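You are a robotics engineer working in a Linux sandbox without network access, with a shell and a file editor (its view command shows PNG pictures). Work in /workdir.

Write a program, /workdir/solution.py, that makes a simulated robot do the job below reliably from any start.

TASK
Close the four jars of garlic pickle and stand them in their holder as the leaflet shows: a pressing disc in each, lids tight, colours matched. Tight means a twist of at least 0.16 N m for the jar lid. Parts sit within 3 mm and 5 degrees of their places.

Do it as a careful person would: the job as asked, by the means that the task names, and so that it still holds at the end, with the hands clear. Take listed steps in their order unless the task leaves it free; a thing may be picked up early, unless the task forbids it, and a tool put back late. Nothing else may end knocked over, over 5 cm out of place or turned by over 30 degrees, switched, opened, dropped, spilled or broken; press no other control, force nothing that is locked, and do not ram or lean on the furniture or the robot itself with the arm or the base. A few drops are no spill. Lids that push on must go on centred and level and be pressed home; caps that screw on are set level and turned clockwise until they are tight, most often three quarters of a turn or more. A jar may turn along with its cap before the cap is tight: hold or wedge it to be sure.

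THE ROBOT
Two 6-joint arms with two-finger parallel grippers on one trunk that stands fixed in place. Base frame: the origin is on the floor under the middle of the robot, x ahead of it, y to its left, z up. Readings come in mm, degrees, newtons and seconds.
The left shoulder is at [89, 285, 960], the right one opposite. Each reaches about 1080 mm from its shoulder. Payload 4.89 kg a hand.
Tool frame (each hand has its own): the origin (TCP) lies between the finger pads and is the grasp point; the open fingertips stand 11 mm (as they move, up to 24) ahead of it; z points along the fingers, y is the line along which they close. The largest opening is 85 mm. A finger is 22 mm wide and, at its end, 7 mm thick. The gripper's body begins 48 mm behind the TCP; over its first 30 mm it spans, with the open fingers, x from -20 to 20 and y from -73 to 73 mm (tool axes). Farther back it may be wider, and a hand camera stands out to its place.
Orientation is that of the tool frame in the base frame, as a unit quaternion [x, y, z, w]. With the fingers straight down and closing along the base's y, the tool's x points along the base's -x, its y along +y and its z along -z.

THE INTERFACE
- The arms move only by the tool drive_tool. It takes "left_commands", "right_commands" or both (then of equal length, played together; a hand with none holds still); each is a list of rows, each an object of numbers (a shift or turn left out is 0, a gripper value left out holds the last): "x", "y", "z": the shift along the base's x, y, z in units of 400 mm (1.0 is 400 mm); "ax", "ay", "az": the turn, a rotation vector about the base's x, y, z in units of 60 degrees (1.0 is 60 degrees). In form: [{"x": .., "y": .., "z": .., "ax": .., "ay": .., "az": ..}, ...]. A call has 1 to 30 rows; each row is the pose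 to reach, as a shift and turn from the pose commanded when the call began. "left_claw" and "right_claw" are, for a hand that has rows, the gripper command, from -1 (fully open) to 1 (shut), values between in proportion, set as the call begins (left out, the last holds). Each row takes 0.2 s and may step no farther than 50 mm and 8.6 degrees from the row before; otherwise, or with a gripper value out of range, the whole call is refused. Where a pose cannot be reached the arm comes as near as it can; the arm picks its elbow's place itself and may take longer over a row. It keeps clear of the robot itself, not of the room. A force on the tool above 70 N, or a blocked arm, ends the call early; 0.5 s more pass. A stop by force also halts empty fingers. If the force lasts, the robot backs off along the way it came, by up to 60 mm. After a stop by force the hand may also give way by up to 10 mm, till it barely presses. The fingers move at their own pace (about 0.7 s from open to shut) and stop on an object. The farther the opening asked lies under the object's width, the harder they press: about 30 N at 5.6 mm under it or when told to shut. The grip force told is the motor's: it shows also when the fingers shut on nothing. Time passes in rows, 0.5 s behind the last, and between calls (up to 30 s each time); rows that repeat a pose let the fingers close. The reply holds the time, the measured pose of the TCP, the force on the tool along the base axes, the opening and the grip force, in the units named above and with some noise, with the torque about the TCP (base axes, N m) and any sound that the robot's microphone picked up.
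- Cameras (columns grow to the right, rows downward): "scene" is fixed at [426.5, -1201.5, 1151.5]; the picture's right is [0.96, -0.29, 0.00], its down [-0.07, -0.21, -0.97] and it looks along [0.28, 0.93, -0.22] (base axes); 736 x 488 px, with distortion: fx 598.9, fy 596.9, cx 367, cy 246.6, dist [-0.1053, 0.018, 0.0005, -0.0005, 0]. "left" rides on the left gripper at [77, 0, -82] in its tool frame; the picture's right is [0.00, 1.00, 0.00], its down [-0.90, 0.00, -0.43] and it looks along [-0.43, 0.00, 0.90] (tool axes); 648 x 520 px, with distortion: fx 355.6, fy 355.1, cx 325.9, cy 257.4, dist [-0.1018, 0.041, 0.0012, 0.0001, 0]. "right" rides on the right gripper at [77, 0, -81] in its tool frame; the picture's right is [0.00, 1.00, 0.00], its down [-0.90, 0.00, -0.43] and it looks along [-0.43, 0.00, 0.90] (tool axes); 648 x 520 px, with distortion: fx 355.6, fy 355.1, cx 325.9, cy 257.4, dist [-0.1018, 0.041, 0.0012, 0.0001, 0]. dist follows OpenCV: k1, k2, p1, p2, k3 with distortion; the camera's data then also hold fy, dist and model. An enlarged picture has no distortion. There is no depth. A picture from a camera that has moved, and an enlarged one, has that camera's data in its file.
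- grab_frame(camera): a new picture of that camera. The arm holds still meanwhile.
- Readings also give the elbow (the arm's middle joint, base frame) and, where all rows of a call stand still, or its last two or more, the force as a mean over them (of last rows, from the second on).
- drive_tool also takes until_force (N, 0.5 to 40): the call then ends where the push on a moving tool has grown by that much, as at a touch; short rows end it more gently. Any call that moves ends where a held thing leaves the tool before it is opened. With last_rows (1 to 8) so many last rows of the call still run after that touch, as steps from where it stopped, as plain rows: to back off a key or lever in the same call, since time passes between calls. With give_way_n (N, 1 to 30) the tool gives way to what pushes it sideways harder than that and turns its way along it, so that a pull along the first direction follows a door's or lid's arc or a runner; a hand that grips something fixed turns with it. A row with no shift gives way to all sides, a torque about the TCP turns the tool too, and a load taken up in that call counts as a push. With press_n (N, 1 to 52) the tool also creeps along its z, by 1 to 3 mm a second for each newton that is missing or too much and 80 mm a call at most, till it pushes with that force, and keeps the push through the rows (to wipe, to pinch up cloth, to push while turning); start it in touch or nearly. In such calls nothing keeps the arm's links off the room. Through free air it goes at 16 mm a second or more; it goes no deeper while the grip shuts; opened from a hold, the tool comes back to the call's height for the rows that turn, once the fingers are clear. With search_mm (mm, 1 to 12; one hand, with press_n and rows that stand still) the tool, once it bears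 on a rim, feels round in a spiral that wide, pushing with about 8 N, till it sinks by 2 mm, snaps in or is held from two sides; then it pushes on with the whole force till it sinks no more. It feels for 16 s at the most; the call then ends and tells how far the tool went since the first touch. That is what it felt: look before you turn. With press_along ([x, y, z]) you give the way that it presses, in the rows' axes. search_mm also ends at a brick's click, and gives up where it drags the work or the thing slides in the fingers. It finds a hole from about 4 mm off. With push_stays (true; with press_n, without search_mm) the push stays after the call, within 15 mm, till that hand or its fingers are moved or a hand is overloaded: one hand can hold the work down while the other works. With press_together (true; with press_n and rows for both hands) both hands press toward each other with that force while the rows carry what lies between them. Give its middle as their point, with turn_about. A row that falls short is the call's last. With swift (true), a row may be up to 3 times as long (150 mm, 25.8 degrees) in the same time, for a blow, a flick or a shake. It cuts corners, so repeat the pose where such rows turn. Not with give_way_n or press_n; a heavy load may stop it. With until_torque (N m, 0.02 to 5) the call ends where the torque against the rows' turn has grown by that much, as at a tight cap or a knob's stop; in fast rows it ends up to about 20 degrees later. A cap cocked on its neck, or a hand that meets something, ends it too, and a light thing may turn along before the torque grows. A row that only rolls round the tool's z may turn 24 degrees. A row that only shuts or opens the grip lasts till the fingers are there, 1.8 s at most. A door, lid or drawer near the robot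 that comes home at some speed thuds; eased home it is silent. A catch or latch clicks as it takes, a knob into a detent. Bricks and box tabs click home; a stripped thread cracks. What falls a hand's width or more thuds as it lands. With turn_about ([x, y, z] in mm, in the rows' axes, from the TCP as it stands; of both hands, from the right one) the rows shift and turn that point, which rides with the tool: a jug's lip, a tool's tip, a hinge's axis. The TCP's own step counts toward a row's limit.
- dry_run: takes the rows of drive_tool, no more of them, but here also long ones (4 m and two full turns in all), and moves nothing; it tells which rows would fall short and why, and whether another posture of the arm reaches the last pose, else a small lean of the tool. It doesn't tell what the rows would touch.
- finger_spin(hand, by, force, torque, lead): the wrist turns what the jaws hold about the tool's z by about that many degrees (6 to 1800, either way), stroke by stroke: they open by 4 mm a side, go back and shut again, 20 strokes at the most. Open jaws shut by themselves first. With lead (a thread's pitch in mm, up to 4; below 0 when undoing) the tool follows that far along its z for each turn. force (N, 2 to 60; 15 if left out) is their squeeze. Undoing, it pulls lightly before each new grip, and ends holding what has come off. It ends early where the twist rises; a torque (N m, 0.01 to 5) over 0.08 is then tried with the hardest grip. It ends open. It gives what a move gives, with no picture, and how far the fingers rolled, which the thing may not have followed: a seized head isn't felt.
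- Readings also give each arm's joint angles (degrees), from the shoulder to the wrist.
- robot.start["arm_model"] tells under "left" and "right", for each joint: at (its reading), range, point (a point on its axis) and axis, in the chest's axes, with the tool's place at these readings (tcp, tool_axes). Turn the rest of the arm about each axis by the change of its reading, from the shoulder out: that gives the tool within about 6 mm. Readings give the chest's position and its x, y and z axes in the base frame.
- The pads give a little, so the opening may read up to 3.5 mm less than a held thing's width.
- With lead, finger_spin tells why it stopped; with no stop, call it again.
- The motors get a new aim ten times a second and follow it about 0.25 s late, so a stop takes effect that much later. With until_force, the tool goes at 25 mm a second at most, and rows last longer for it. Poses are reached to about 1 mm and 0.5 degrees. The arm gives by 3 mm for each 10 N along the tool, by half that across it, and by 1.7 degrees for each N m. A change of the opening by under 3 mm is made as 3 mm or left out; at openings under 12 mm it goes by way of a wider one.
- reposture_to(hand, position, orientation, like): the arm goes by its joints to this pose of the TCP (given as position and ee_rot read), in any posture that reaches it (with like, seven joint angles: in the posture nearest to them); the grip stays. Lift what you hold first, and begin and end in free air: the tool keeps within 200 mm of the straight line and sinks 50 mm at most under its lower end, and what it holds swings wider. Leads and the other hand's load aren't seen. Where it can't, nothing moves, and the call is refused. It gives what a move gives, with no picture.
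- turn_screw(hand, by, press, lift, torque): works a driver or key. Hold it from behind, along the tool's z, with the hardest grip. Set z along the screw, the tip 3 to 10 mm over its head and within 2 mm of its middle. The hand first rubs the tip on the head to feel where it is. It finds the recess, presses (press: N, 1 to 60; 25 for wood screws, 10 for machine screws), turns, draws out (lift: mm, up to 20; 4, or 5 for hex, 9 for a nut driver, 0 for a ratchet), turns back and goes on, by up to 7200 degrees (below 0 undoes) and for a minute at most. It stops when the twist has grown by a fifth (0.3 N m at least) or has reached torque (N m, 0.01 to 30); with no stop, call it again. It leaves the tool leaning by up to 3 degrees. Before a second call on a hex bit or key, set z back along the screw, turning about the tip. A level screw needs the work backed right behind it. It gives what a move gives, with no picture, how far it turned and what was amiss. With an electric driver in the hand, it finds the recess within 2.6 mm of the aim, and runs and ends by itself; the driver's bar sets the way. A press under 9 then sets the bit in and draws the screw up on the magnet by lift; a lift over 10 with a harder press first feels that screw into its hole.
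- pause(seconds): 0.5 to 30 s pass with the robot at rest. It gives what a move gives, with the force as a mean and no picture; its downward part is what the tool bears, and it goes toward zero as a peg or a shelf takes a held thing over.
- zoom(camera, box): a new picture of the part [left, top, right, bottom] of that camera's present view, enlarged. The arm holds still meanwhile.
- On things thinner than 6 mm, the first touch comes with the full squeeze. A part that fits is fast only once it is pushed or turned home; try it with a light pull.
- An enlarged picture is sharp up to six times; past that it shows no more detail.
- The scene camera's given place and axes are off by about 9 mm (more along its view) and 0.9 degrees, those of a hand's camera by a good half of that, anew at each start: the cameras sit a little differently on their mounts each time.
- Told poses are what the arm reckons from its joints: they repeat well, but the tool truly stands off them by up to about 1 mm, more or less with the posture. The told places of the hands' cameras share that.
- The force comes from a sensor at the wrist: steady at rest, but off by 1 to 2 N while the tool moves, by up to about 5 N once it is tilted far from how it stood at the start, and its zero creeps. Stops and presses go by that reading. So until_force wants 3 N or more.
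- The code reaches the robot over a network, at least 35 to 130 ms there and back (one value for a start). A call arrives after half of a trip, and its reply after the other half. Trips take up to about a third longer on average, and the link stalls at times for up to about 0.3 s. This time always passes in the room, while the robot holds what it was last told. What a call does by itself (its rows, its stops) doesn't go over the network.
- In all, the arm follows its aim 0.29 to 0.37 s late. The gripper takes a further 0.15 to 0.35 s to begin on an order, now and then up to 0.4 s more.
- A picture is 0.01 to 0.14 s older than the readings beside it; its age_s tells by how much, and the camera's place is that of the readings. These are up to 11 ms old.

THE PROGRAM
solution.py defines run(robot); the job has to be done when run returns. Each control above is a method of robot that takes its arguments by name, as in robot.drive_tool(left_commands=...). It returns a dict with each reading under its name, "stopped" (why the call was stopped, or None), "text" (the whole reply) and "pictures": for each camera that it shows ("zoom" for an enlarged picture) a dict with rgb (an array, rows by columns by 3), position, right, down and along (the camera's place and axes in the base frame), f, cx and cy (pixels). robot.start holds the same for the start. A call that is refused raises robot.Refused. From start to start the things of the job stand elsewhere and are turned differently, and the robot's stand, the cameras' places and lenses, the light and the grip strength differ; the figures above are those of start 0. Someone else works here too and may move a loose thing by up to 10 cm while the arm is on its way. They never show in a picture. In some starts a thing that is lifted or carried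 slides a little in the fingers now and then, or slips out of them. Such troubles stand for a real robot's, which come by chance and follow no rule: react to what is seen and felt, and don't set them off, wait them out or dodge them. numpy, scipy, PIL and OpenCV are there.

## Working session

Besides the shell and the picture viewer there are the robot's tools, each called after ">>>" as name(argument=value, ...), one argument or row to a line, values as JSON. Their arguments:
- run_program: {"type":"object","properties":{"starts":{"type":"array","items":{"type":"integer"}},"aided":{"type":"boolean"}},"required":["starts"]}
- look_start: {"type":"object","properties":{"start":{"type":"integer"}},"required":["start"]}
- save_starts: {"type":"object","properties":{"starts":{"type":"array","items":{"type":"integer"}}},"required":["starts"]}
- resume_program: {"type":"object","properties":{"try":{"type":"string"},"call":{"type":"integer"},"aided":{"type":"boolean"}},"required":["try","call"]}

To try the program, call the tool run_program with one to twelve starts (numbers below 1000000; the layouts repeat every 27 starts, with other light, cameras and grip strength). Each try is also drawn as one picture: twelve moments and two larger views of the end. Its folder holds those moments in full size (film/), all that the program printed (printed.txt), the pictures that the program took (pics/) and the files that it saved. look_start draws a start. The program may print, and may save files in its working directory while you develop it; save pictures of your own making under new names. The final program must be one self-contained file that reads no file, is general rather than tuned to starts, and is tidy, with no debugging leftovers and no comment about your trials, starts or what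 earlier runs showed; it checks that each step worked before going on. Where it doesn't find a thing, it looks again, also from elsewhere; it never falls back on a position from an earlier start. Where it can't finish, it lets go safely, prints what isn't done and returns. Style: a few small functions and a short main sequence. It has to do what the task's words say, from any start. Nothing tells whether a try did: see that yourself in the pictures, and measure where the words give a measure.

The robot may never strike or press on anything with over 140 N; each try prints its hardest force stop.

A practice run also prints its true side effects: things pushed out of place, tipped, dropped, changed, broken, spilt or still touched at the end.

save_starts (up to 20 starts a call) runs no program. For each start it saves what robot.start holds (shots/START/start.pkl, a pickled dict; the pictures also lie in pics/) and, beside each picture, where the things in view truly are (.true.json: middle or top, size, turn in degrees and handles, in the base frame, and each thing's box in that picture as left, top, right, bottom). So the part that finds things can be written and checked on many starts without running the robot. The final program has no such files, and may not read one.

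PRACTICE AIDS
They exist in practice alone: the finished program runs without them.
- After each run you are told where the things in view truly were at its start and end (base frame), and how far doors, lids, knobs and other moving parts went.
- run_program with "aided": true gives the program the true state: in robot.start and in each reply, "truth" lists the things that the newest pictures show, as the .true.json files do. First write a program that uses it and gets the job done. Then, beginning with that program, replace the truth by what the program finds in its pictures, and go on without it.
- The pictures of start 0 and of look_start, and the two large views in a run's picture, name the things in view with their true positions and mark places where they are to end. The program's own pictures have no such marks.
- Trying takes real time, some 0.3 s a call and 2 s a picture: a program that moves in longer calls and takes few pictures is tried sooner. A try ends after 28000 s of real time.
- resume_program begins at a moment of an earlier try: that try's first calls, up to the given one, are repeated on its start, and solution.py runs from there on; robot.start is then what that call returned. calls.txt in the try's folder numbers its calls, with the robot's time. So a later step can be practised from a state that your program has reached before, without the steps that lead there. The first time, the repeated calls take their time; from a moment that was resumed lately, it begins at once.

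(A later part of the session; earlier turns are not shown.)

```bash
cd /workdir; for f in $(ls src/*.py | head -3); do echo "#### $f"; cat $f; done
```

```text
#### src/a_head.py
"""Close four pickle jars and stand them in their holder, as the leaflet shows.

Lengths are in mm and angles in degrees, in the base frame. A thing's place is the middle of its underside.
"""
from contextlib import contextmanager, suppress
from dataclasses import dataclass, replace
from functools import cached_property
from itertools import product

import cv2
import numpy as np
from scipy.optimize import least_squares, linear_sum_assignment
from scipy.spatial.transform import Rotation

UP = np.array([0.0, 0.0, 1.0])
TABLE = 740.0
HOLDER_TOP, WELL_DEPTH, WELL_PITCH = TABLE + 24, 18.0, 72.0
PICKLE_LEVEL, LID_LOOSE, LID_TIGHT = 60.0, 72.7, 68.7  # heights of a disc and a lid over their jar's underside
LABEL, WAIST = 31.5, 42.0  # heights on a jar of its label's middle, and of the grip that sets it upright
THREAD_PITCH = 4.0
TIGHT = 0.16  # N m
TRAVEL, OVER_JARS = TABLE + 178, TABLE + 112  # heights at which the TCP and what it holds clear the jars
COLOURS = ("red", "yellow", "green", "blue")  # in the order of the wells
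HUES = {"red": (0, 14), "yellow": (46, 13), "green": (135, 35), "blue": (220, 30), "wood": (25, 12),
        "any": (0, 180)}


@dataclass(frozen=True)
class Shape:
    height: float
    radius: float
    circles: tuple  # (radius, height, weight) of the edges that a camera sees; a weight below 0 where it sees none
    match: float  # how well they match at the least
    width: float = 52.0  # where the fingers take it
    depth: float = 40.0  # how far the fingertips reach below its top
    bite: float = 0.0  # how far they reach past the pads' first touch
    opening: float = 68.0  # of the fingers on their way down to it
    release: float = 61.0  # of the fingers when they let go


NECK = ((19.0, 66.0, 1), (19.2, 79.0, 1), (21.6, 79.0, 1))
SHAPES = {
    "well": Shape(WELL_DEPTH, 26.8, ((26.8, WELL_DEPTH, 1),), 0.8),
    "jar": Shape(79.0, 26.0, (*NECK, (26.0, 58.5, 1)), 0.58),
    "packed jar": Shape(79.0, 26.0, (*NECK, (26.0, 56.0, 2), (28.0, 56.0, -2)), 0.42),  # with its disc
    "capped jar": Shape(86.2, 26.0, ((24.9, 86.2, 1),), 0.8, depth=47.0),  # its lid is set on but not turned
    "closed jar": Shape(82.2, 26.0, ((24.9, 82.2, 1),), 0.8, depth=43.0),
    "disc": Shape(18.0, 17.5, ((17.6, 3.0, 1), (5.9, 18.0, 1)), 0.64, 12.0, 8.0, 2.8, 28.0, 16.0),
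    "lid": Shape(13.5, 25.0, ((24.9, 13.5, 1),), 0.8, 50.0, 11.5, 2.8, 64.0, 59.0),
}


@dataclass(eq=False)
class Thing:
    kind: str
    colour: str  # a disc goes by the colour of its jar
    place: np.ndarray = None  # None while it is not known
    seated: bool = False  # in the holder
    axis: np.ndarray = None  # of a jar that has fallen over, toward its mouth
    doubtful: bool = False  # its mouth may be at the other end

    @property
    def shape(self):
        return SHAPES[self.kind]

    def __str__(self):
        return f"{self.colour} {self.kind}"


def heading(angle):
    """The level unit vector at this angle from the base's x."""
    a = np.radians(angle)
    return np.stack([np.cos(a), np.sin(a), 0 * a], -1)


def azimuth_of(vector):
    return np.degrees(np.arctan2(vector[1], vector[0]))


def unit(vectors):
    return vectors / np.linalg.norm(vectors, axis=-1, keepdims=True)


RING = heading(np.arange(0, 360, 5.0))
#### src/b_see.py


# ---------------------------------------------------------------- seeing

class Picture:
    """A hand camera's picture. Its colours are scaled so that the table is (1, 1, 1)."""

    def __init__(self, data, mount, grey):
        self.rgb = data["rgb"].astype(np.float32) / np.float32(grey)
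        self.told_place = np.array(data["position"], float)
        self.told_axes = Rotation.from_matrix(np.array([data["right"], data["down"], data["along"]]).T).as_matrix()
        self.focus = np.array([data["f"], data.get("fy", data["f"])])
        self.middle = np.array([data["cx"], data["cy"]])
        self.dist = data.get("dist", np.zeros(5))
        self.correct(mount)

    def correct(self, mount):
        """Apply the shift and turn by which the camera sits off its told place."""
        self.place = self.told_place + self.told_axes @ mount[:3]
        self.axes = self.told_axes @ Rotation.from_rotvec(mount[3:], degrees=True).as_matrix()
        return self

    def pixels(self, points):
        q = (points - self.place) @ self.axes
        x, y = np.clip(np.moveaxis(q[..., :2] / np.maximum(q[..., 2:], 1), -1, 0), -1.5, 1.5)
        k1, k2, p1, p2, _ = self.dist
        r = x * x + y * y
        gain = 1 + k1 * r + k2 * r * r
        return self.middle + self.focus * np.stack([x * gain + 2 * p1 * x * y + p2 * (r + 2 * x * x),
                                                    y * gain + 2 * p2 * x * y + p1 * (r + 2 * y * y)], -1)

    def sample(self, points, image=None):
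        """The image's values at a 2-D array of points; NaN outside the picture."""
        return cv2.remap(self.rgb if image is None else image, self.pixels(points).astype(np.float32), None,
                         cv2.INTER_LINEAR, borderValue=(np.nan,) * 4)

    @cached_property
    def masks(self):
        """For each colour: 1 where a whole picture shows it, 0 where not, NaN where the open fingers are."""
        rgb = cv2.GaussianBlur(self.rgb, (0, 0), 0.7)
        masks = {name: has_colour(rgb, name) for name in HUES}
        light = rgb.mean(-1)
        table = np.where(masks["any"] | (light < 0.6), 1, light)
        relative = light * 100 / cv2.medianBlur(np.clip(table * 100, 1, 255).astype(np.uint8), 91)
        masks["white"] = cv2.morphologyEx(np.uint8(~masks["any"] & (relative > 1.16)), cv2.MORPH_CLOSE, np.ones((15, 15)))
        masks["solid"] = has_colour(cv2.GaussianBlur(rgb, (0, 0), 1.5), "any", 0.1) | (abs(relative - 0.9) > 0.33)
        masks["light"] = light * ~masks["any"]
        slope = np.hypot(*np.gradient(np.log(light + 0.15)))
        masks["edges"] = slope / (slope + 0.02)
        row, column = np.indices(light.shape)
        hidden = (row > self.middle[1] + 55) & (abs(column - self.middle[0]) > 105)
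        return {name: np.where(hidden, np.nan, mask).astype(np.float32) for name, mask in masks.items()}


def has_colour(rgb, name, least=0.22):
    hue, saturation, value = np.moveaxis(cv2.cvtColor(np.nan_to_num(rgb), cv2.COLOR_RGB2HSV), -1, 0)
    middle, spread = HUES[name]
    return (saturation > least) & (value > 0.12) & (abs((hue - middle + 180) % 360 - 180) <= spread)


def edge_strength(picture, places, circles, gap):
    """How strongly the picture shows those circles round each of the places."""
    total = 0.0
    for radius, height, weight in circles:
        inner, outer = (picture.sample(places[:, None] + height * UP + RING * (radius + d)) for d in (-gap, gap))
        step = np.nan_to_num(np.linalg.norm(np.log((outer + 0.15) / (inner + 0.15)), axis=-1))
        total += weight * (step / (step + 0.15)).mean(1)
    return total / sum(max(weight, 0) for _, _, weight in circles)


def fit(picture, circles, place, room):
    """Where the circles match best and how well, within a room (across the picture, along it, up) round a place."""
    along = unit(np.cross(UP, picture.axes[:, 0]))
    for step, gap in ((1.0, 1.0), (0.3, 0.5), (0.1, 0.4)):
        shifts = np.stack(np.meshgrid(*(np.arange(-n, n + 1) * step for n in np.round(np.divide(room, step)))), -1)
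        places = place + shifts.reshape(-1, 3) @ [np.cross(along, UP), along, UP]
        strength = edge_strength(picture, places, circles, gap)
        place, room = places[strength.argmax()], np.minimum(room, np.array([1.5, 1.5, 2]) * step)
    return place, 2 * strength.max() - edge_strength(picture, place + 2.5 * RING[::9], circles, gap).mean()


JAR_LOOK = ("solid", 24, 60)  # colour, radius and height of the round patch by which a jar is found
CELL = 2.0
GRID = np.stack(np.meshgrid(np.arange(580, 1220, CELL), np.arange(-560, 640, CELL), [0.0], indexing="ij"), -1)[:, :, 0]


def plan_views(pictures, colour, height):
    """Each picture's mask of that colour, as seen from above on a level plane."""
    return np.array([p.sample(GRID + height * UP, p.masks[colour]) for p in pictures])


def agreed(views):
    """The share of the pictures that show the colour at each cell, among those that see the cell."""
    return np.nansum(views, 0) / np.maximum(np.isfinite(views).sum(0), 1).astype(np.float32)


def roundness(pictures, colour, radius, height):
    """How well the pictures agree on a round patch of that colour at each cell. Glare or a jar may spoil one."""
    r = np.hypot(*np.mgrid[-17:18, -17:18]) * CELL
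    inside, outside = r < radius - 2, (r > radius + 2) & (r < radius + 8)
    kernel = inside / inside.sum() - 0.7 * outside / outside.sum()
    views = plan_views(pictures, colour, TABLE + height)
    seen = np.array([cv2.erode(np.isfinite(view).astype(np.uint8), inside.astype(np.uint8)) for view in views]) > 0
    scores = np.array([cv2.filter2D(np.nan_to_num(view), -1, kernel) for view in views])
    count = seen.sum(0)
    worst = np.where(seen, scores, 1).min(0) * (count > 2)
    return ((scores * seen).sum(0) - worst) / np.maximum(count - (count > 2), 2)


def wells_of(holder):
    """The places of the wells' floors for a holder (x, y of the middle of its row of wells, turn)."""
    return np.array([holder[0], holder[1], HOLDER_TOP - WELL_DEPTH]) + np.outer(
        np.arange(-1.5, 2) * WELL_PITCH, heading(holder[2]))


def holder_axes(holder, points):
    """Coordinates along the holder from its red end to its blue, and across it away from its labels."""
    offset = points - [holder[0], holder[1], 0]
    return offset @ heading(holder[2]), offset @ heading(holder[2] + 90)


def find_holder(pictures):
    """Match the wooden block and its strip of coloured labels; None if they are not there."""
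    wood, *labels = (agreed(plan_views(pictures, name, HOLDER_TOP)) for name in ("wood",) + COLOURS)
    patch = np.stack([*np.mgrid[-85:86, -85:86] * CELL, np.zeros((171, 171))], -1)

    def match(turn):
        along, across = holder_axes((0, 0, turn), patch)
        block = (abs(along) < 148) & (abs(across - 3) < 33)
        border = (abs(along) < 165) & (abs(across + 8) < 62) & ~((abs(along) < 153) & (abs(across + 8) < 49))
        score = cv2.filter2D(wood, -1, block / block.sum() - border / border.sum())
        for k, view in enumerate(labels):
            label = (abs(along - (k - 1.5) * WELL_PITCH) < 26) & (abs(across + 41) < 6)
            score += cv2.filter2D(view, -1, label / label.sum() / 4)
        return score.max(), (*GRID.reshape(-1, 3)[score.argmax(), :2], turn)

    turn = max(map(match, range(-180, 180, 8)))[1][2]
    score, holder = max(map(match, range(turn - 6, turn + 7, 2)))
    return np.array(holder) if score > 0.9 else None


def fit_mount(pictures, holder):
    """Find how a camera sits on its mount from the wells in pictures taken with different rolls of the hand."""
    guess = np.r_[np.zeros(6), holder]
    for span, least in ((22, 0.35), (12, 0.45), (6, 0.6), (3, 0.7)):
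        seen = []
        for picture in pictures:
            for k, well in enumerate(wells_of(guess[6:])):
                place, match = fit(picture.correct(guess[:6]), SHAPES["well"].circles, well, (span, span, 0))
                if match > least:
                    seen.append((picture, k, picture.pixels(place + WELL_DEPTH * UP)))
        if len(seen) < 8:
            return None

        def misses(x):
            rims = wells_of(x[6:]) + WELL_DEPTH * UP
            return np.concatenate([p.correct(x[:6]).pixels(rims[k]) - pixel for p, k, pixel in seen])

        guess = least_squares(misses, guess, loss="soft_l1", f_scale=0.3).x
    return (guess[:6], guess[6:]) if np.median(abs(misses(guess))) < 0.5 else None


def label_votes(pictures, jar):
    """How much of each colour the pictures show on the stripes of a jar's label."""
    votes = np.zeros(len(COLOURS))
    for picture in pictures:
        facing = RING[RING @ (picture.place - jar) > 90]
        if len(facing):
            rgb = picture.sample(jar + facing * SHAPES["jar"].radius + np.outer([15, 18, 37, 40], UP)[:, None])
            votes += [has_colour(rgb, name).sum() for name in COLOURS]
    return votes / max(votes.sum(), 1)


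def find_leaflet(pictures, holder):
    """The cells behind the leaflet's foot, which is a long step up in brightness."""
    light = agreed(plan_views(pictures, "light", TABLE + 2))
    before = np.roll(light, 6, 0)
    foot = (light > 1.15) & (light > 1.2 * before) & (before > 0.55) & (GRID[..., 0] > holder[0])
    _, patches, sizes, _ = cv2.connectedComponentsWithStats(foot.astype(np.uint8))
    wide = np.flatnonzero(sizes[1:, cv2.CC_STAT_WIDTH] * CELL > 70) + 1
    return np.maximum.accumulate(np.isin(patches, wide), 0)


def on_rings(pictures, mask, labels, axes, radius, heights):
    """How much of a mask the pictures show on rings round jars that have their labels and axes so."""
    values = []
    for picture in pictures:
        aside = unit(np.cross(axes, picture.place - labels))
        arc = radius * RING[[-13, -7, 0, 7, 13], :2] @ np.stack([np.cross(aside, axes), aside], 1)
        values += [picture.sample((labels + (h - LABEL) * axes)[:, None] + arc, picture.masks[mask]) for h in heights]
    values = np.hstack(values)
    return np.nansum(values, 1) / np.maximum(np.isfinite(values).sum(1), 5 * len(heights) * min(len(pictures), 3))


def banding(pictures, colour, labels, axes):
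    """How well the pictures show a label's two stripes, the pale band between them and the pickle beyond."""
    stripes, between, pickle = (on_rings(pictures, mask, labels, axes, 26, heights) for mask, heights in (
        (colour, (17, 23.5, 39.5, 46)), (colour, (28, 35)), ("solid", (9, 54))))
    return (stripes - between) * pickle


def find_fallen(pictures, free, jar):
    """Give a jar its place and axis if it lies or leans on the free cells, by refining many guesses."""
    jar.axis, chance = None, np.random.default_rng(0)
    cells = GRID[free & (agreed(plan_views(pictures, jar.colour, TABLE + 45)) > 0.4)]
    if not len(cells):
        return
    labels = chance.choice(cells, 12000) + np.outer(TABLE + 26 + abs(chance.normal(0, 15, 12000)), UP)
    axes = unit(chance.normal(0, (1, 1, 0.4), labels.shape))
    for spread in np.geomspace(5, 0.3, 13):
        scores = banding(pictures, jar.colour, labels, axes)
        best = np.argsort(-scores)[:40].repeat(25)
        label, axis = labels[best[0]], axes[best[0]]
        labels = labels[best] + chance.normal(0, spread, (len(best), 3))
        axes = unit(axes[best] + chance.normal(0, spread / 30, labels.shape))
    mouths = on_rings(pictures, "edges" if jar.kind == "jar" else jar.colour, label, np.array([axis, -axis]), 21.6,
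                      (70, 74, 78))
    dbg("  fallen?", jar, f"{scores.max():.2f}", label, (axis * 100).round(), (mouths * 100).round())  # DBG
    if scores.max() > 0.55 and abs(axis[2]) < 0.9:
        jar.axis, jar.doubtful = axis if mouths[0] > mouths[1] else -axis, np.ptp(mouths) < 0.12
        jar.place = label - LABEL * jar.axis


def find_loose(pictures, free, things):
    """Give the things their places on the free cells of the table; None to those that are not seen."""
    looks = {t: ("white", 17.5, 3) if t.kind == "disc" else (t.colour, 25, 12) if t.kind == "lid" else JAR_LOOK
             for t in things}
    scores = {look: roundness(pictures, *look) * free for look in set(looks.values())}
    if JAR_LOOK in scores:  # a jar reaches down to the table
        scores[JAR_LOOK] *= cv2.blur(agreed(plan_views(pictures, "solid", TABLE + 15)), (15, 15))
    found = {look: [] for look in scores}
    while scores:
        look = max(scores, key=lambda look: scores[look].max())
        if scores[look].max() < (0.53 if look == JAR_LOOK else 0.75):
            del scores[look]
            continue
        found[look].append(GRID.reshape(-1, 3)[scores[look].argmax()] + TABLE * UP)
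        dbg("  found", look[0], found[look][-1][:2], round(float(scores[look].max()), 2))  # DBG
        distance = np.linalg.norm(GRID[..., :2] - found[look][-1][:2], axis=-1)
        scores = {other: score * (distance > look[1] + other[1] - 2) for other, score in scores.items()
                  if len(found[other]) < list(looks.values()).count(other)}
    for look, places in found.items():
        alike = [t for t in things if looks[t] == look]
        places.sort(key=lambda place: -place[1])
        for thing in alike:
            thing.place = None
        if look == JAR_LOOK and places:
            votes = np.array([label_votes(pictures, place) for place in places])
            pairs = zip(*linear_sum_assignment(-votes[:, [COLOURS.index(t.colour) for t in alike]]))
        else:
            pairs = enumerate(range(len(places)))
        for j, k in pairs:
            alike[k].place = places[j]
#### src/c_hand.py


# ---------------------------------------------------------------- moving

class Setback(Exception):
    """A step did not go as it should."""


def orientation(angles):
    """The tool's axes with the fingers leaning toward an azimuth by a tilt, and rolled about themselves.

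    At roll 0 the camera is under the leaning hand, at 180 over it; the fingers close level in both.
    """
    azimuth, tilt, roll = angles
    return Rotation.from_euler("ZYZ", [azimuth, -tilt, roll], degrees=True).as_matrix() @ np.diag([-1.0, 1.0, -1.0])


def fingertip(opening):
    """How far the fingertips stand ahead of the TCP."""
    return 11 + 0.93 * (np.sqrt(57.15 ** 2 - (opening / 2 - 4.9) ** 2) - 43)


def grasp_point(thing, angles):
    """The TCP that puts the pads of a leaning hand across the middle of a thing."""
    if thing.axis is not None:
        return thing.place + WAIST * thing.axis - 4 * orientation(angles)[:, 2]
    shape, tilt, tip = thing.shape, np.radians(angles[1]), fingertip(thing.shape.width)
    corner = thing.place + (shape.height - shape.depth) * UP - shape.bite / np.tan(tilt) * heading(angles[0])
    return corner + (tip * np.cos(tilt) + 11 * np.sin(tilt)) * UP - (
        tip * np.sin(tilt) - 11 * np.cos(tilt)) * heading(angles[0])


def hand_spheres(opening):
    """Spheres (x, y, z, radius) in the tool frame that cover the fingers, the gripper and its camera."""
    half, tip = opening / 2, fingertip(opening)
    links = [((half + 4, tip - 4), (half + 6, tip - 30), 7, 4.5), ((half + 8, tip - 30), (half + 26, tip - 51), 7, 7),
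             ((half + 26, tip - 51), (62, -76), 7, 7), ((half + 8, tip - 45), (13, -77), 13, 7),
             ((14, -85), (14, -100), 0, 30), ((0, -125), (0, -242), 0, 42)]
    spheres = [(x, side * y, z, radius) for start, end, wide, radius in links for y, z in np.linspace(start, end, 5)
               for x in {-wide, wide} for side in (-1, 1)]
    return np.array(spheres + [(82, 0, -105, 22)] + [(-42, y, z, 16) for y in (-13, 13) for z in (-100, -120)])


class Hand:
    CAMERA = np.array([77.0, 0.0, -81.5])

    def __init__(self, robot, name):
        self.robot, self.name, self.side = robot, name, 1 if name == "left" else -1
        self.shoulder = np.array(robot.start["arm_model"][name]["point"][0]) + robot.start["chest position"]
        self.read(robot.start)
        self.angles = np.array([0.0, 0.0, np.degrees(np.arctan2(-self.axes[0, 1], self.axes[1, 1]))])
        self.mount, self.grey = np.zeros(6), None
        self.view = None  # the camera's place and axes in the tool frame, with its lens

    def read(self, reply):
        self.place = np.array(reply[self.name + "_position"], float)
        self.axes = Rotation.from_quat(reply[self.name + "_ee_rot"]).as_matrix()
        self.opening = reply[self.name + "_gripper_width"]
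        self.force = np.array(reply[self.name + "_ft_force"])  # DBG
        self.twists = {name: reply[name + "_moment"][2] for name in ("left", "right")}  # about the upright
        return reply

    def own(self, azimuth, tilt, roll=180):
        """Angles given for the left hand, mirrored for the right."""
        return np.array([self.side * azimuth, tilt, self.side * roll], float)

    def drive(self, steps, opening=None, **options):
        """Drive through steps (shift, turn) from the present pose. Tells why it stopped early, if it did."""
        if opening is not None:
            options[self.name + "_claw"] = 1 - 2 * opening / 85
        rows = [dict(zip(("x", "y", "z", "ax", "ay", "az"), [*shift / 400, *turn / 60])) for shift, turn in steps]
        reply = self.read(self.robot.drive_tool(**{self.name + "_commands": rows}, **options))
        dbg_reply(self, reply)  # DBG
        return reply["stopped"]

    def move(self, place, angles=None, step=40.0, **options):
        """Go along a straight line. Tells why it stopped early, if it did."""
        angles = self.angles if angles is None else angles
        count = int(max(np.linalg.norm(place - self.place) / step, abs(angles - self.angles).sum() / 7.5)) + 1
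        path = list(zip(np.linspace(self.place, place, count + 1), np.linspace(self.angles, angles, count + 1)))[1:]
        for first in range(0, count, 20):
            part = path[first:first + 20]
            stopped = self.drive([(p - self.place, Rotation.from_matrix(orientation(a) @ self.axes.T).as_rotvec(True))
                                  for p, a in part + part[-1:]], **options)
            self.angles = min([self.angles] + [a for _, a in part], key=lambda a: abs(orientation(a) - self.axes).sum())
            if stopped:
                return stopped
        self.angles = angles
        return None

    def turn(self, centre, angle, step, sink=0.0, **options):
        """Swing the leaning hand round an upright axis, along the lids' thread and lower by sink."""
        turns = np.linspace(0, angle, int(abs(angle) / step) + 2)[1:]
        steps = [((THREAD_PITCH * turn / 360 - sink) * UP, turn * UP) for turn in [*turns, angle]]
        stopped = self.drive(steps, turn_about=(centre - self.place).tolist(), **options)
        self.angles = np.r_[azimuth_of(self.axes[:, 2]), self.angles[1:]]
        return stopped

    def press(self, **options):
        self.drive([(np.zeros(3), np.zeros(3))] * 8, press_n=9, press_along=[0, 0, -1], **options)

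    def go(self, place, angles=None, **options):
        """Move through free air."""
        stopped = self.move(np.array(place, float), angles, **options)
        if stopped or np.linalg.norm(self.place - place) > 6:
            raise Setback(f"the {self.name} hand did not get there: {stopped}")

    def grip(self, opening):
        self.drive([(np.zeros(3), np.zeros(3))], opening)

    def holds(self, thing):
        return abs(self.opening - thing.shape.width + 0.5) < 3

    def rise(self, height):
        if self.place[2] < height - 1:
            self.move(np.r_[self.place[:2], height])

    def picture(self, around=None, radius=0.0):
        """A whole picture, or an enlarged one of what lies within the radius of some points."""
        if around is None:
            data = self.robot.grab_frame(camera=self.name)["pictures"][self.name]
            if self.grey is None:
                self.grey = np.median(data["rgb"][:300].reshape(-1, 3), 0)
            self.view = Picture(data, self.mount, self.grey), self.place, self.axes
            dbg_pic(self, data)  # DBG
            return Picture(data, self.mount, self.grey)
        last, place, axes = self.view
        points = (np.reshape(around, (-1, 1, 3)) + RING * radius).reshape(-1, 3)
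        pixels = last.pixels((points - self.place) @ self.axes @ axes.T + place)
        size = np.array(last.rgb.shape[1::-1])
        half = np.clip((np.ptp(pixels, axis=0) / size).max(), 0.2, 1) * size / 2
        middle = np.clip((pixels.min(0) + pixels.max(0)) / 2, half, size - half)
        box = np.r_[middle - half, middle + half].round().astype(int).tolist()
        data = self.robot.zoom(camera=self.name, box=box)["pictures"]["zoom"]
        dbg_pic(self, data)  # DBG
        return Picture(data, self.mount, self.grey)

    def wrist(self, place, angles):
        """Spheres round the wrist's first joint at this pose, or None if the arm cannot take it."""
        axes = orientation(angles)
        centre = place - 242 * axes[:, 2] - self.shoulder
        bearing = azimuth_of(centre) + self.side * np.degrees(np.arcsin(134 / np.hypot(*centre[:2])))
        across = heading(bearing + 90)
        link = unit(np.cross(axes[:, 2], across))
        joint = centre - 100 * link
        roll = azimuth_of([axes[:, 0] @ link, axes[:, 0] @ across])
        roll += 360 * round((angles[0] - roll) / 360)  # as far as the last joint is wound
        if np.hypot(joint @ heading(bearing), joint[2]) > 808 or not -349 < self.side * roll < -11:
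            return None
        return np.c_[self.shoulder + joint + np.outer([0, 50, 100, 145], self.side * across), np.full(4, 55)]

    def crowding(self, thing, angles, obstacles):
        """How near the hand comes to groups of columns (x, y, radius, top) at a grasp: 0 is free, inf out of reach."""
        tcp = grasp_point(thing, angles)
        wrist = self.wrist(tcp, angles)
        if wrist is None or self.wrist(np.r_[tcp[:2], TRAVEL], angles) is None:
            return np.inf
        spheres = hand_spheres(thing.shape.opening)
        spheres = np.r_[np.c_[tcp + spheres[:, :3] @ orientation(angles).T, spheres[:, 3]], wrist][:, None]
        cost = 0.0
        for columns in obstacles:
            aside = np.linalg.norm(spheres[..., :2] - columns[:, :2], axis=-1) - columns[:, 2]
            gaps = np.hypot(np.maximum(aside, 0), np.maximum(spheres[..., 2] - columns[:, 3], 0)) - spheres[..., 3]
            cost += (10 - gaps.min(initial=10)) ** 2
        return cost
```

```bash
cd /workdir; cat src/d_job.py
```

```text
# ---------------------------------------------------------------- handling

def close_up(hand, shape, place, margin):
    """An enlarged picture of a thing that is within a margin of a place."""
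    return hand.picture(place + np.outer([0, shape.height], UP), shape.radius + margin + 4)


def measure(hand, thing, guess, span=12.0, rise=0.0, doubt=0.0):
    """A thing's exact place, up to span aside from a guess and rise above or below it."""
    place, match = fit(close_up(hand, thing.shape, guess, span), thing.shape.circles, guess, (span, span, rise))
    dbg_fit("look", thing, guess, place, match)  # DBG
    if match < thing.shape.match + doubt:
        raise Setback(f"the {thing} is not where it should be")
    return place


def check_grip(hand, thing):
    if not hand.holds(thing):
        raise Setback(f"the {thing} is not between the fingers")


def hover(hand, thing, angles):
    """Bring the open fingers to a little above a thing."""
    tcp = grasp_point(thing, angles)
    hand.go(np.r_[tcp[:2], TRAVEL], angles, opening=thing.shape.opening)
    hand.go(tcp + (thing.shape.depth + 16) * UP, step=25)


def straddle(hand, thing):
    """Lower the hovering fingers round a thing."""
    tcp = grasp_point(thing, hand.angles)
    hand.go(tcp + (thing.shape.depth + 8) * UP)
    hand.move(tcp, step=4, until_force=4)
    if hand.place[2] > tcp[2] + 3:
        raise Setback(f"the fingers met something over the {thing}")


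@contextmanager
def holding(hand, thing):
    """Grip the thing under the hovering hand; in the end let go of it where it rests, whatever has happened."""
    try:
        straddle(hand, thing)
        hand.grip(0)
        check_grip(hand, thing)
        yield
    except Setback:
        if hand.holds(thing):
            hand.move(np.r_[hand.place[:2], TABLE + 20], step=4, until_force=4)
        raise
    finally:
        hand.grip(thing.shape.release)
        hand.move(hand.place + (thing.shape.depth + 6) * UP, step=10)
        hand.rise(TRAVEL)


def lift(hand, thing):
    hand.go(hand.place + 24 * UP, step=8)
    check_grip(hand, thing)
    hand.go(np.r_[hand.place[:2], TRAVEL], step=25)
    check_grip(hand, thing)


def as_gripped(hand, thing):
    """Where a thing sits in the tool frame once the closing fingers have centred it."""
    place, match = fit(close_up(hand, thing.shape, thing.place, 3), thing.shape.circles, thing.place, (3, 0.7, 0))
    dbg_fit("held", thing, thing.place, place, match)  # DBG
    return (place - hand.place) @ hand.axes


def as_slid(hand, thing, held):
    """Where a thing sits in the tool frame now, for it may have slid between the fingers."""
    check_grip(hand, thing)
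    guess = hand.place + hand.axes @ held
    picture = close_up(hand, thing.shape, guess, 10)
    unmoved = fit(picture, thing.shape.circles, guess, (0.3, 0.3, 0))[1]
    place, match = max((fit(picture, thing.shape.circles, guess - 11 * UP, (0.4, along, 19)) for along in (0.3, 8)),
                       key=lambda found: found[1])
    dbg_fit("held", thing, guess, place if match > unmoved + 0.08 else guess, match, unmoved)  # DBG
    return (place - hand.place) @ hand.axes if match > unmoved + 0.08 else held


def look_at_seat(hand, thing, held, seat, angles):
    """Measure a seat from as far short of it as lets the camera see it past what the hand holds."""
    axes, ahead = orientation(angles), heading(angles[0])
    camera = axes @ hand.CAMERA
    edges = axes @ held + thing.shape.radius * ahead + np.outer([0, thing.shape.height], UP) - camera
    drop = hand.place[2] + camera[2] - seat.place[2] - seat.shape.height
    short = camera @ ahead + max(edges @ ahead / -edges[:, 2]) * drop + seat.shape.radius + 16
    hand.go(np.r_[seat.place[:2], hand.place[2]] - short * ahead, angles)
    seat.place = measure(hand, seat, seat.place, span=15)


def set_down(hand, thing, held, place, angles, entry):
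    """Lower what the hand holds to a place; over the last entry mm it has to fit."""
    hand.go(np.r_[(place - orientation(angles) @ held)[:2], hand.place[2]], angles)
    held = as_slid(hand, thing, held)
    tcp = place - orientation(angles) @ held
    hand.go(tcp + (entry + 10) * UP, step=25)
    hand.move(tcp - 4 * UP, step=2.2, until_force=4)
    dbg("down", thing, hand.place - tcp, hand.force)  # DBG
    for easing in ({}, {"search_mm": 4}, {}):
        if hand.place[2] < tcp[2] + 2:
            return
        hand.press(**easing)
        dbg("searched", easing, hand.place - tcp, hand.force)  # DBG
        if (hand.place + hand.axes @ as_slid(hand, thing, held) - place)[2] < 1 + entry / 4:
            return
    raise Setback(f"the {thing} does not go down")


def screw(hand, steady, lid, sweep):
    """Turn a straddled lid clockwise, stroke by stroke, until the hand that steadies its jar feels it go tight."""
    start, rest, twists = hand.angles, hand.twists[steady.name], [0.0]

    def is_tight():  # at the end of the thread the twist jumps, or else the fingers slip
        return twists[-1] > 3 * TIGHT or sum(twist > 1.5 * TIGHT for twist in twists) > 30

    for _ in range(12):
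        hand.grip(0)
        check_grip(hand, lid)
        hand.turn(lid.place, -sweep, 4.0, sink=1.0, until_torque=0.15)
        dbg("stroke", hand.angles[0].round(), hand.force, round(rest - hand.twists[steady.name], 2))  # DBG
        for _ in range(int(hand.angles[0] - start[0] + sweep)):
            hand.turn(lid.place, -1.0, 2.0)
            twists.append(rest - hand.twists[steady.name])
            if is_tight():
                break
        dbg("  fine", hand.angles[0].round(1), " ".join(f"{t:.2f}" for t in twists[1:]))  # DBG
        turned = start[0] - hand.angles[0]
        hand.grip(lid.shape.release)
        lid.place = lid.place - THREAD_PITCH * turned / 360 * UP
        if is_tight():
            return
        hand.turn(lid.place, turned, 7.5)
        hand.go(grasp_point(lid, start), start)
    raise Setback(f"the {lid} does not get tight")


# ---------------------------------------------------------------- the job

TILTS = (25, 32, 40, 47, 54)
AZIMUTHS = np.arange(10, -111, -8.0)  # for the left hand
BENCH = np.array([670.0, 30.0, TABLE])  # where both hands have room round one jar


class Job:
    def __init__(self, robot):
        self.robot = robot
        self.hands = self.left, self.right = Hand(robot, "left"), Hand(robot, "right")
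        self.holder = self.leaflet = None
        self.things = {(kind, colour): Thing(kind, colour) for kind in ("jar", "disc", "lid") for colour in COLOURS}

    def well(self, colour):
        return Thing("well", colour, wells_of(self.holder)[COLOURS.index(colour)])

    def park(self, hand):
        if np.linalg.norm(hand.place[:2] - [560, hand.side * 430]) > 10:
            hand.rise(TRAVEL)
            hand.go([560, hand.side * 430, TABLE + 270], hand.own(-30, 20, abs(hand.angles[2])), opening=85)

    def use(self, hand):
        """Get the other hand out of this one's way."""
        self.park(self.right if hand is self.left else self.left)
        hand.rise(TRAVEL)

    def calibrate(self, hand):
        """Find the holder, and from its wells how this hand's camera sits."""
        self.use(hand)
        for x, y in ((720, 100), (680, 0), (760, 200)):
            hand.go([x, 45 + hand.side * y, TABLE + 310], hand.own(0, 15, 0), opening=85)
            holder = find_holder([hand.picture()])
            if holder is None:
                continue
            pictures = []
            for angles in (hand.own(-15, 15, -70), hand.own(-15, 20, 80), hand.own(-45, 25)):
                sight = hand.CAMERA + 250 * np.array([-0.27, 0, 0.96])
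                hand.go([holder[0], holder[1] + hand.side * 35, HOLDER_TOP] - orientation(angles) @ sight, angles)
                pictures.append(hand.picture())
            found = fit_mount(pictures, holder)
            if found:
                hand.mount, self.holder = found
                dbg("mount", hand.name, *found)  # DBG
                return
        raise Setback("the holder is not to be seen")

    def scan(self, hand, shift):
        self.use(hand)
        pictures = []
        for x, y in ((590, 110), (730, 90), (860, 100), (860, 370), (730, 390), (590, 370)):
            hand.go([x - shift / 2, 45 + hand.side * (y + shift), TABLE + 310], hand.own(y / 12 - 45, 25), opening=85)
            pictures.append(hand.picture())
            dbg_tag("scan")  # DBG
        return pictures

    def survey(self, shift=0):
        """Look over the whole table with both hands, from places that are shifted by so much."""
        pictures = []
        for hand in self.hands:
            if not hand.mount.any():
                self.calibrate(hand)
            pictures += self.scan(hand, shift)
        holder = find_holder(pictures)
        dbg("holder", holder, self.holder)  # DBG
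        if holder is not None and abs(wells_of(holder) - wells_of(self.holder)).max() > 6:
            self.holder = holder
        for jar in self.things.values():
            if jar.seated:
                jar.place = self.well(jar.colour).place
        self.leaflet = find_leaflet(pictures, self.holder)
        along, across = holder_axes(self.holder, GRID)
        free = ((abs(along) > 160) | (abs(across + 8) > 56)) & ~self.leaflet
        loose = [thing for thing in self.things.values() if not thing.seated]
        for jar in loose:
            if jar.kind.endswith("jar"):
                find_fallen(pictures, ~self.leaflet, jar)
            if jar.axis is not None:
                free &= np.linalg.norm((GRID - jar.place - LABEL * jar.axis)[..., :2], axis=-1) > 35
        find_loose(pictures, free, [thing for thing in loose if thing.axis is None])
        dbg_survey(self)  # DBG

    def obstacles(self, exempt):
        """Everything on the table but what stands at one place, as groups of upright columns (x, y, radius, top)."""
        groups = [np.array([[*t.place[:2], t.shape.radius, t.place[2] + t.shape.height]]) for t in self.things.values()
                  if t.place is not None and np.linalg.norm(t.place[:2] - exempt[:2]) > 15]
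        along, across = holder_axes(self.holder, GRID)
        block = ((abs(along) < 150) & (abs(across + 8) < 46)) * (HOLDER_TOP - TABLE)
        for heights in (block, np.minimum(np.cumsum(self.leaflet, 0) * CELL * 1.4, 270)):
            cells, tops = GRID[::4, ::4], heights[::4, ::4]
            groups.append(np.c_[cells[tops > 0][:, :2], np.full((tops > 0).sum(), 4), TABLE + tops[tops > 0]])
        return groups

    def plan(self, thing, *places):
        """The hand, and its angles at each place, that carry a thing upright with the most room."""
        best = (np.inf,)
        for tilt in TILTS:
            for hand in self.hands:
                cost, poses = 1.5 * (tilt - TILTS[0]) - 0.01 * hand.side * sum(p[1] - 45 for p in places), []
                for place in places:
                    if cost >= best[0]:
                        break
                    obstacles, there = self.obstacles(place), replace(thing, place=place)
                    costs = [hand.crowding(there, hand.own(azimuth, tilt), obstacles) + 0.02 * abs(azimuth + 45)
                             for azimuth in AZIMUTHS]
                    cost += min(costs)
                    poses.append(hand.own(AZIMUTHS[np.argmin(costs)], tilt))
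                if cost < best[0]:
                    best = (cost, hand, *poses)
        if best[0] == np.inf:
            raise Setback("it is out of reach")
        dbg("plan", round(best[0], 1), best[1].name, *best[2:])  # DBG
        self.use(best[1])
        return best[1:]

    def carry(self, thing, seat, rise=0.0, entry=0.0):
        """Move a thing to a rise over a seat's place, or else leave it where it was; then look that it is there."""
        if thing.place is None:  # not on the table, so it may have got there already
            hand, angles = self.plan(thing, seat.place + rise * UP)
            hand.go(np.r_[seat.place[:2], TRAVEL], angles, opening=thing.shape.opening)
            thing.place = measure(hand, thing, seat.place + rise * UP, span=6, doubt=0.1)
            return
        hand, at_thing, at_seat = self.plan(thing, thing.place, seat.place + rise * UP)
        hover(hand, thing, at_thing)
        thing.place = measure(hand, thing, thing.place)
        with holding(hand, thing):
            thing.seated, held = False, as_gripped(hand, thing)
            try:
                lift(hand, thing)
                held = as_slid(hand, thing, held)
                hand.rise(OVER_JARS - (hand.axes @ held)[2])
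                if seat.kind in SHAPES:
                    look_at_seat(hand, thing, held, seat, at_seat)
                set_down(hand, thing, held, seat.place + rise * UP, at_seat, entry)
            except Setback:
                if hand.holds(thing):
                    hand.rise(max(TRAVEL, OVER_JARS - (hand.axes @ held)[2]))
                    set_down(hand, thing, held, thing.place, at_thing, WELL_DEPTH)
                raise
        thing.place = measure(hand, thing, seat.place + rise * UP, span=6)

    def plan_righting(self, jar):
        """The hand, its angles at a fallen jar and its tilt on the bench, and whether the jar then stands."""
        sure = not jar.doubtful or np.linalg.norm((jar.place - BENCH)[:2]) < 60
        best, obstacles = (np.inf,), self.obstacles(jar.place)
        for hand, end, tilt in product(self.hands, (1, -1), range(-50, 50, 5)):
            fall, azimuth = np.degrees(np.arccos(end * jar.axis[2])), hand.side * azimuth_of(end * jar.axis)
            stands = sure and end == 1 and 25 <= tilt + fall <= 72
            for turns in (0, 1):
                angles = hand.own(azimuth - 360 * turns, tilt)
                if hand.wrist(np.r_[BENCH[:2], TRAVEL], angles * [1, 0, 1]) is not None:
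                    cost = hand.crowding(jar, angles, obstacles) + (abs(tilt + fall - 55) if stands else 150 + abs(tilt))
                    if cost < best[0]:
                        best = (cost, hand, angles, tilt + fall - (0 if stands else 90), stands)
        if best[0] == np.inf:
            raise Setback(f"the fallen {jar} is out of reach")
        dbg("righting", round(best[0], 1), best[1].name, *best[2:])  # DBG
        self.use(best[1])
        return best[1:]

    def right_jar(self, jar):
        """Stand a fallen jar on the bench, or lay it there if the hand cannot turn it up from how it lies."""
        hand, angles, tilt, stands = self.plan_righting(jar)
        above = np.r_[BENCH[:2], TRAVEL]
        hand.go(above, hand.own(-45, 0))
        hand.go(above, angles * [1, 0, 1])
        hover(hand, jar, angles)
        score = banding([hand.picture()], jar.colour, jar.place + LABEL * jar.axis, jar.axis[None])[0]
        dbg("banding", round(float(score), 2))  # DBG
        if score < 0.3:
            raise Setback(f"the fallen {jar} has moved")
        with holding(hand, jar):
            lift(hand, jar)
            for angles in (angles * [1, 0, 1], hand.own(-40, 0), hand.own(-40, tilt)):
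                hand.go(above, angles)
                check_grip(hand, jar)
            hand.go(BENCH + (WAIST + 40) * UP, step=25)
            hand.move(BENCH + 22 * UP, step=3, until_force=5)
            dbg("righted", hand.place, hand.force)  # DBG
        hand.go(hand.place, hand.own(-40, TILTS[0]))
        if not stands:
            raise Setback(f"the {jar} lies on its side")
        jar.place, jar.axis = BENCH, None

    def stand_jar(self, colour):
        jar = self.things["jar", colour]
        self.carry(jar, self.well(colour), entry=WELL_DEPTH)
        jar.seated = True

    def add_disc(self, colour):
        jar = self.things["jar", colour]
        self.carry(self.things["disc", colour], jar, PICKLE_LEVEL, 19.0)
        del self.things["disc", colour]
        jar.kind = "packed jar"

    def add_lid(self, colour):
        jar = self.things["jar", colour]
        self.carry(self.things["lid", colour], jar, LID_LOOSE, 7.0)
        del self.things["lid", colour]
        jar.kind = "capped jar"

    def tighten(self, colour):
        """Take a jar out to where the right hand can hold it while the left turns its lid."""
        jar, left, right = self.things["jar", colour], self.left, self.right
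        if jar.place is None:
            self.stand_jar(colour)
        if np.linalg.norm(jar.place - BENCH) > 15:
            self.carry(jar, Thing("bench", "", BENCH))
        lid = Thing("lid", colour, jar.place + (LID_LOOSE - 2) * UP)
        self.use(left)
        hover(left, lid, left.own(-65, TILTS[0]))
        lid.place = measure(left, lid, lid.place, rise=4)
        angles = right.own(-80, 50, 0)
        along = orientation(angles)[:, 2]
        tcp = np.r_[lid.place[:2], TABLE + 35] - 8 * along
        aside = tcp - 100 * along + [0, -80, 80]
        right.go(aside, angles, opening=80)
        try:
            right.go(tcp - 70 * along)
            right.move(tcp, step=5, until_force=5)
            right.grip(0)
            dbg("hold", right.place - tcp, right.opening, right.force)  # DBG
            check_grip(right, jar)
            lid.place = measure(left, lid, lid.place, span=6, rise=2)
            straddle(left, lid)
            screw(left, right, lid, sweep=60.0)
        finally:
            left.grip(lid.shape.opening)
            right.grip(80)
            right.move(tcp - 70 * along, step=15)
            right.go(aside)
            right.go([560, -430, TABLE + 270], right.own(-30, 20))
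            left.move(np.r_[left.place[:2], TABLE + 130], step=10)
        if measure(left, lid, lid.place, span=6, rise=6)[2] > TABLE + LID_TIGHT + 2.5:
            raise Setback(f"the {lid} is stiff but not down")
        jar.kind = "closed jar"

    def attempt(self, step, colour):
        """Do a step, and after a setback look over the table and try again. Tells why not, if it fails."""
        for shift in (0, 0, 0, 40, -40, 0, 40):
            try:
                dbg("==", step.__name__, colour)  # DBG
                if self.leaflet is None:
                    self.survey(shift)
                for jar in self.things.values():
                    if jar.axis is not None:
                        self.right_jar(jar)
                return step(colour)
            except (Setback, self.robot.Refused) as setback:
                dbg("SETBACK", setback)  # DBG
                dbg_truth(self, None)  # DBG
                reason, self.leaflet = str(setback), None
                for hand in self.hands:
                    hand.rise(TRAVEL)
        return reason


def run(robot):
    job = Job(robot)
    steps = [(step, colour) for step in (job.stand_jar, job.add_disc, job.add_lid) for colour in COLOURS]
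    steps += [(step, colour) for colour in COLOURS for step in (job.tighten, job.stand_jar)]
    while steps:
        reason = job.attempt(*steps[0])
        if reason:
            print(f"Stopped, because {reason}. Not done:")
            print(", ".join(f"{step.__name__.replace('_', ' ')} ({colour})" for step, colour in steps))
            break
        steps.pop(0)
    for hand in job.hands:
        with suppress(Setback, robot.Refused):
            job.park(hand)
```

```bash
cd /workdir; cat src/z_dbg.py; cat tmp/off.py; cat tmp/an.py; cat tmp/t10.py; cat tmp/expb.sh tmp/exp_head.py; cat tmp/t11.py; ls runs
```

```text
import pickle, time
np.set_printoptions(precision=1, suppress=True, linewidth=200)
OUT = open("out.txt", "w"); LOG = []; STATE = {"clock": 0, "truth": None, "calls": 0}
def dbg(*a): print(f"{STATE['clock']:.0f}", *a, file=OUT, flush=True)
class Spy:
    def __init__(s, robot): s._r = robot; s.start = robot.start; s.Refused = robot.Refused
    def __getattr__(s, n):
        def call(**k):
            r = getattr(s._r, n)(**k); STATE["calls"] += 1
            if "clock" in r: STATE["clock"] = r["clock"]
            if n in ("grab_frame", "zoom"): STATE["truth"] = r.get("truth")
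            return r
        return call
def dbg_reply(hand, r):
    extra = {k: v for k, v in r.items() if not k.startswith(("left", "right", "chest", "text", "truth", "pictures", "clock", "stopped"))}
    st = r["stopped"]
    if st and ("as much as was asked" in st or "amount asked" in st) and "(hand" not in st: st = None
    if extra or st: dbg("  !", hand.name, f"call {STATE['calls']}", st or "", extra or "")
def dbg_pic(hand, data):
    d = dict(data); d["rgb"] = cv2.imencode(".png", data["rgb"])[1]
    LOG.append(dict(hand=hand.name, cam=d, mount=hand.mount, grey=hand.grey, place=hand.place, axes=hand.axes, angles=hand.angles, opening=hand.opening, truth=STATE["truth"], call=STATE["calls"]))
def nearest(kind, place):
    T = [t for t in STATE["truth"] or [] if t["name"].endswith(kind.split()[-1])]
    return min(T, key=lambda t: np.hypot(*(np.array(t["centre"][:2]) - place[:2]))) if T else None
def versus(kind, place):
    t = nearest(kind, place)
    return "" if t is None else f"err {place - [*t['centre'][:2], t['foot_top_z'][0]]} tilt {t['tilt']} yaw {t['yaw']:.0f}"
def dbg_fit(tag, thing, guess, place, strength, un=None):
    LOG[-1].update(tag=tag, kind=thing.kind, colour=thing.colour, guess=guess, found=place)
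    dbg(f"{tag}#{len(LOG)-1} c{STATE['calls']}", thing, place, "moved", place - guess, f"s {strength:.2f}" + (f" was {un:.2f}" if un else ""), versus(thing.kind, place))
def dbg_tag(t): LOG[-1]["tag"] = t
def dbg_survey(job):
    dbg(f"survey#{len(LOG)-1}", [(t.kind, t.colour, int(t.place[0]), int(t.place[1])) for t in job.things.values() if t.place is not None and not t.seated])
def dbg_truth(job, place):
    T = job.robot.grab_frame(camera="scene").get("truth") or []
    dbg("truth", [(t["name"].split()[-1], *[int(x) for x in t["centre"]], int(t["yaw"]), t["tilt"]) for t in T if place is None or np.hypot(*(np.array(t["centre"][:2]) - place[:2])) < 20])
_run = run
def run(robot):
    t = time.time()
    try: _run(Spy(robot))
    finally:
        dbg("end; calls", STATE["calls"], "real", round(time.time() - t)); pickle.dump(LOG, open("log.pkl", "wb"))
import pickle,time,sys,glob
exec(open('/workdir/src/a_head.py').read()+open('/workdir/src/b_see.py').read())
sys.path.insert(0,'/workdir/tmp')
np.set_printoptions(precision=2,suppress=True,linewidth=200)
def log(run):
    L=pickle.load(open(f'/workdir/runs/{run}/log.pkl','rb'))
    for l in L: l['cam']['rgb']=cv2.imdecode(l['cam']['rgb'],1)
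    return L
def pic(l,mount=None): return Picture(l['cam'],l['mount'] if mount is None else mount,l['grey'])
def sheet(ims,cols,w,out='/workdir/tmp/m.png',tags=None):
    R=[]
    for i,im in enumerate(ims):
        im=cv2.resize(np.ascontiguousarray(im[...,::-1]),(w,int(w*ims[0].shape[0]/ims[0].shape[1])),interpolation=cv2.INTER_AREA)
        cv2.putText(im,str(tags[i] if tags else i),(3,13),0,.45,(0,255,255)); R.append(im)
    while len(R)%cols: R.append(R[0]*0)
    cv2.imwrite(out,np.vstack([np.hstack(R[i:i+cols]) for i in range(0,len(R),cols)]))
def draw(l,circles,place,col=(0,255,255),im=None):
    p=pic(l); im=l['cam']['rgb'].copy() if im is None else im
    for r,h in circles:
        for u in p.pixels(place+h*UP+RING[::2]*r): cv2.circle(im,(int(u[0]*16),int(u[1]*16)),12,col,-1,cv2.LINE_AA,4)
    return im
def true(l,kind,near):
    T=[t for t in l['truth'] if t['name'].endswith(kind)]
    t=min(T,key=lambda t:np.hypot(*(np.array(t['centre'][:2])-near[:2]))); return np.array([*t['centre'][:2],t['foot_top_z'][0]])
import sys,re,numpy as np
def nums(s): return [float(x) for x in re.findall(r'-?\d+\.?\d*',s)]
LIM={'jar':.62,'disc':.7,'lid':.85,'well':.85}
for run in sys.argv[1:]:
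    print('#####',run); step=''; shown=True; n=0; last=None
    for l in open(f'/workdir/runs/{run}/out.txt'):
        l=l.rstrip(); bad=False
        if ' == ' in l: step=l; shown=False; continue
        if any(k in l for k in ('SETBACK','searched',' ! ','end;','NOTE')): bad=True
        elif ' plan ' in l: bad=nums(l.split('plan')[1])[0]>45
        elif ' look#' in l or ' held#' in l:
            s=float(re.search(r' s (\S+)',l)[1]); m=nums(l.split('moved')[1].split(']')[0]); t=re.search(r'tilt (\d+)',l)
            e=nums(l.split('err')[1].split(']')[0]) if 'err' in l else [0,0,0]; k=l.split(' [')[0].split()[-1]
            bad=s<LIM[k] or max(map(abs,m[:2]))>5 or abs(m[2])>2.5 or max(abs(e[0]),abs(e[1]))>2.9 or abs(e[2])>2.5 or (t and int(t[1])>1)
        elif ' down ' in l: bad=max(map(abs,nums(l.split('[')[1].split(']')[0])))>1.6
        elif ' found ' in l: bad=float(l.split()[-1])<(0.6 if 'solid' in l else .8)
        if bad:
            if not shown: print(step); shown=True
            n+=1
            if n<14 or 'end;' in l: print('  ',re.sub(r' +',' ',l)[:150])
import sys; sys.path.insert(0,'/workdir/tmp')
import io,os
src=''.join(open(f'/workdir/src/{f}').read() for f in ('a_head.py','b_see.py','c_hand.py','d_job.py'))
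exec('\n'.join(l for l in src.split('\n') if not l.endswith('# DBG')))
import pickle,json,glob
class R: pass
def job_for(i):
    r=R(); r.start=pickle.load(open(f'/workdir/shots/{i}/start.pkl','rb')); j=Job(r); j.use=lambda h:None
    T={}
    for f in glob.glob(f'/workdir/shots/{i}/pics/*.true.json'):
        d=json.load(open(f)); d=d if isinstance(d,list) else d.get('things',d)
        for t in d: T[t['name'],*t['centre']]=t
    return j,list(T.values())
if __name__=='__main__':
  for i in range(27):
    j,T=job_for(i); H=[t for t in T if 'holder' in t['name']][0]
    j.holder=np.r_[np.array(H['centre'][:2])+8*heading(H['yaw']+90)[:2],H['yaw']]; j.leaflet=np.zeros(GRID.shape[:2],bool)
    s=''
    for t in T:
        k=t['name'].split()[-1]
        if k not in SHAPES: continue
        p=np.r_[t['centre'][:2],740.]; tilts=[]
        for w in wells_of(j.holder)[[0,3]]:
            try: h,a,b=j.plan(SHAPES[k],p,w+{'jar':0,'disc':60,'lid':72.7}[k]*UP); tilts.append(int(a[1]))
            except Setback: tilts.append('X')
        if tilts!=[25,25]: s+=f' {k}{p[:2].astype(int)}{tilts}'
    if s: print(i,s)
#!/bin/bash
# practice build: sources + a test routine
cd /workdir; cat src/[a-z]_*.py tmp/exp_head.py $1 > solution.py; python3 -m py_compile solution.py; rm -rf __pycache__

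def resumed(robot, mounts=None, grey=None):
    s = robot.start
    s.setdefault("chest position", [0, 0, 960])
    s.setdefault("arm_model", {n: {"point": [[89, y, 0]]} for n, y in (("left", 285), ("right", -285))})
    job = Job(robot)
    for i, h in enumerate(job.hands):
        z = h.axes[:, 2]; az = np.degrees(np.arctan2(z[1], z[0])); tilt = np.degrees(np.arccos(-z[2]))
        roll = min(range(-180, 181), key=lambda r: abs(orientation([az, tilt, r]) - h.axes).sum())
        h.angles = np.array([az, tilt, h.side * 180.0 if abs(roll) > 175 else roll])
        if mounts: h.mount = np.array(mounts[i])
    return job
def jars(robot):
    T = robot.grab_frame(camera="scene")["truth"]
    return [(t["name"].split()[-1], *[int(x) for x in t["centre"]], t["tilt"]) for t in T if t["name"].endswith("jar")]
exec(open('/workdir/tmp/off.py').read())
def surveys(run):
    L=log(run); S=[l for l in L if l.get('tag')=='scan']; out=[]
    for i in range(0,len(S)-11,12):
        T={(t['name'],*t['centre']):t for l in S[i:i+12] for t in l['truth'] or []}
        out.append(([pic(l) for l in S[i:i+12]],list(T.values())))
    return out
if __name__=='__main__':
    ims=[]
    for run in sys.argv[1:]:
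        P,T=surveys(run)[0]; lf=find_leaflet(P)
        im=np.nan_to_num(np.nanmedian([p.sample(GRID+742*UP) for p in P],0))*140; im[...,2]+=lf*80
        ims.append(np.clip(im,0,255).astype(np.uint8)[::-1,::-1])
    sheet(ims,2,560)
003_start4
004_start1
005_start1
005_start22
005_start4
005_start6
006_start1
007_start1
008_start1
009_start1
010_start1
011_start1
012_start1
013_start1
014_start1
015_start1
016_start0
016_start22
016_start6
017_start0
017_start22
017_start6
018_start0
018_start13
018_start18
018_start19
018_start3
018_start4
018_start7
018_start9
019_start0
020_start0
021_start0
022_start7
023_start10
023_start11
023_start12
023_start14
023_start15
023_start16
023_start17
023_start2
023_start20
023_start21
023_start5
023_start8
```

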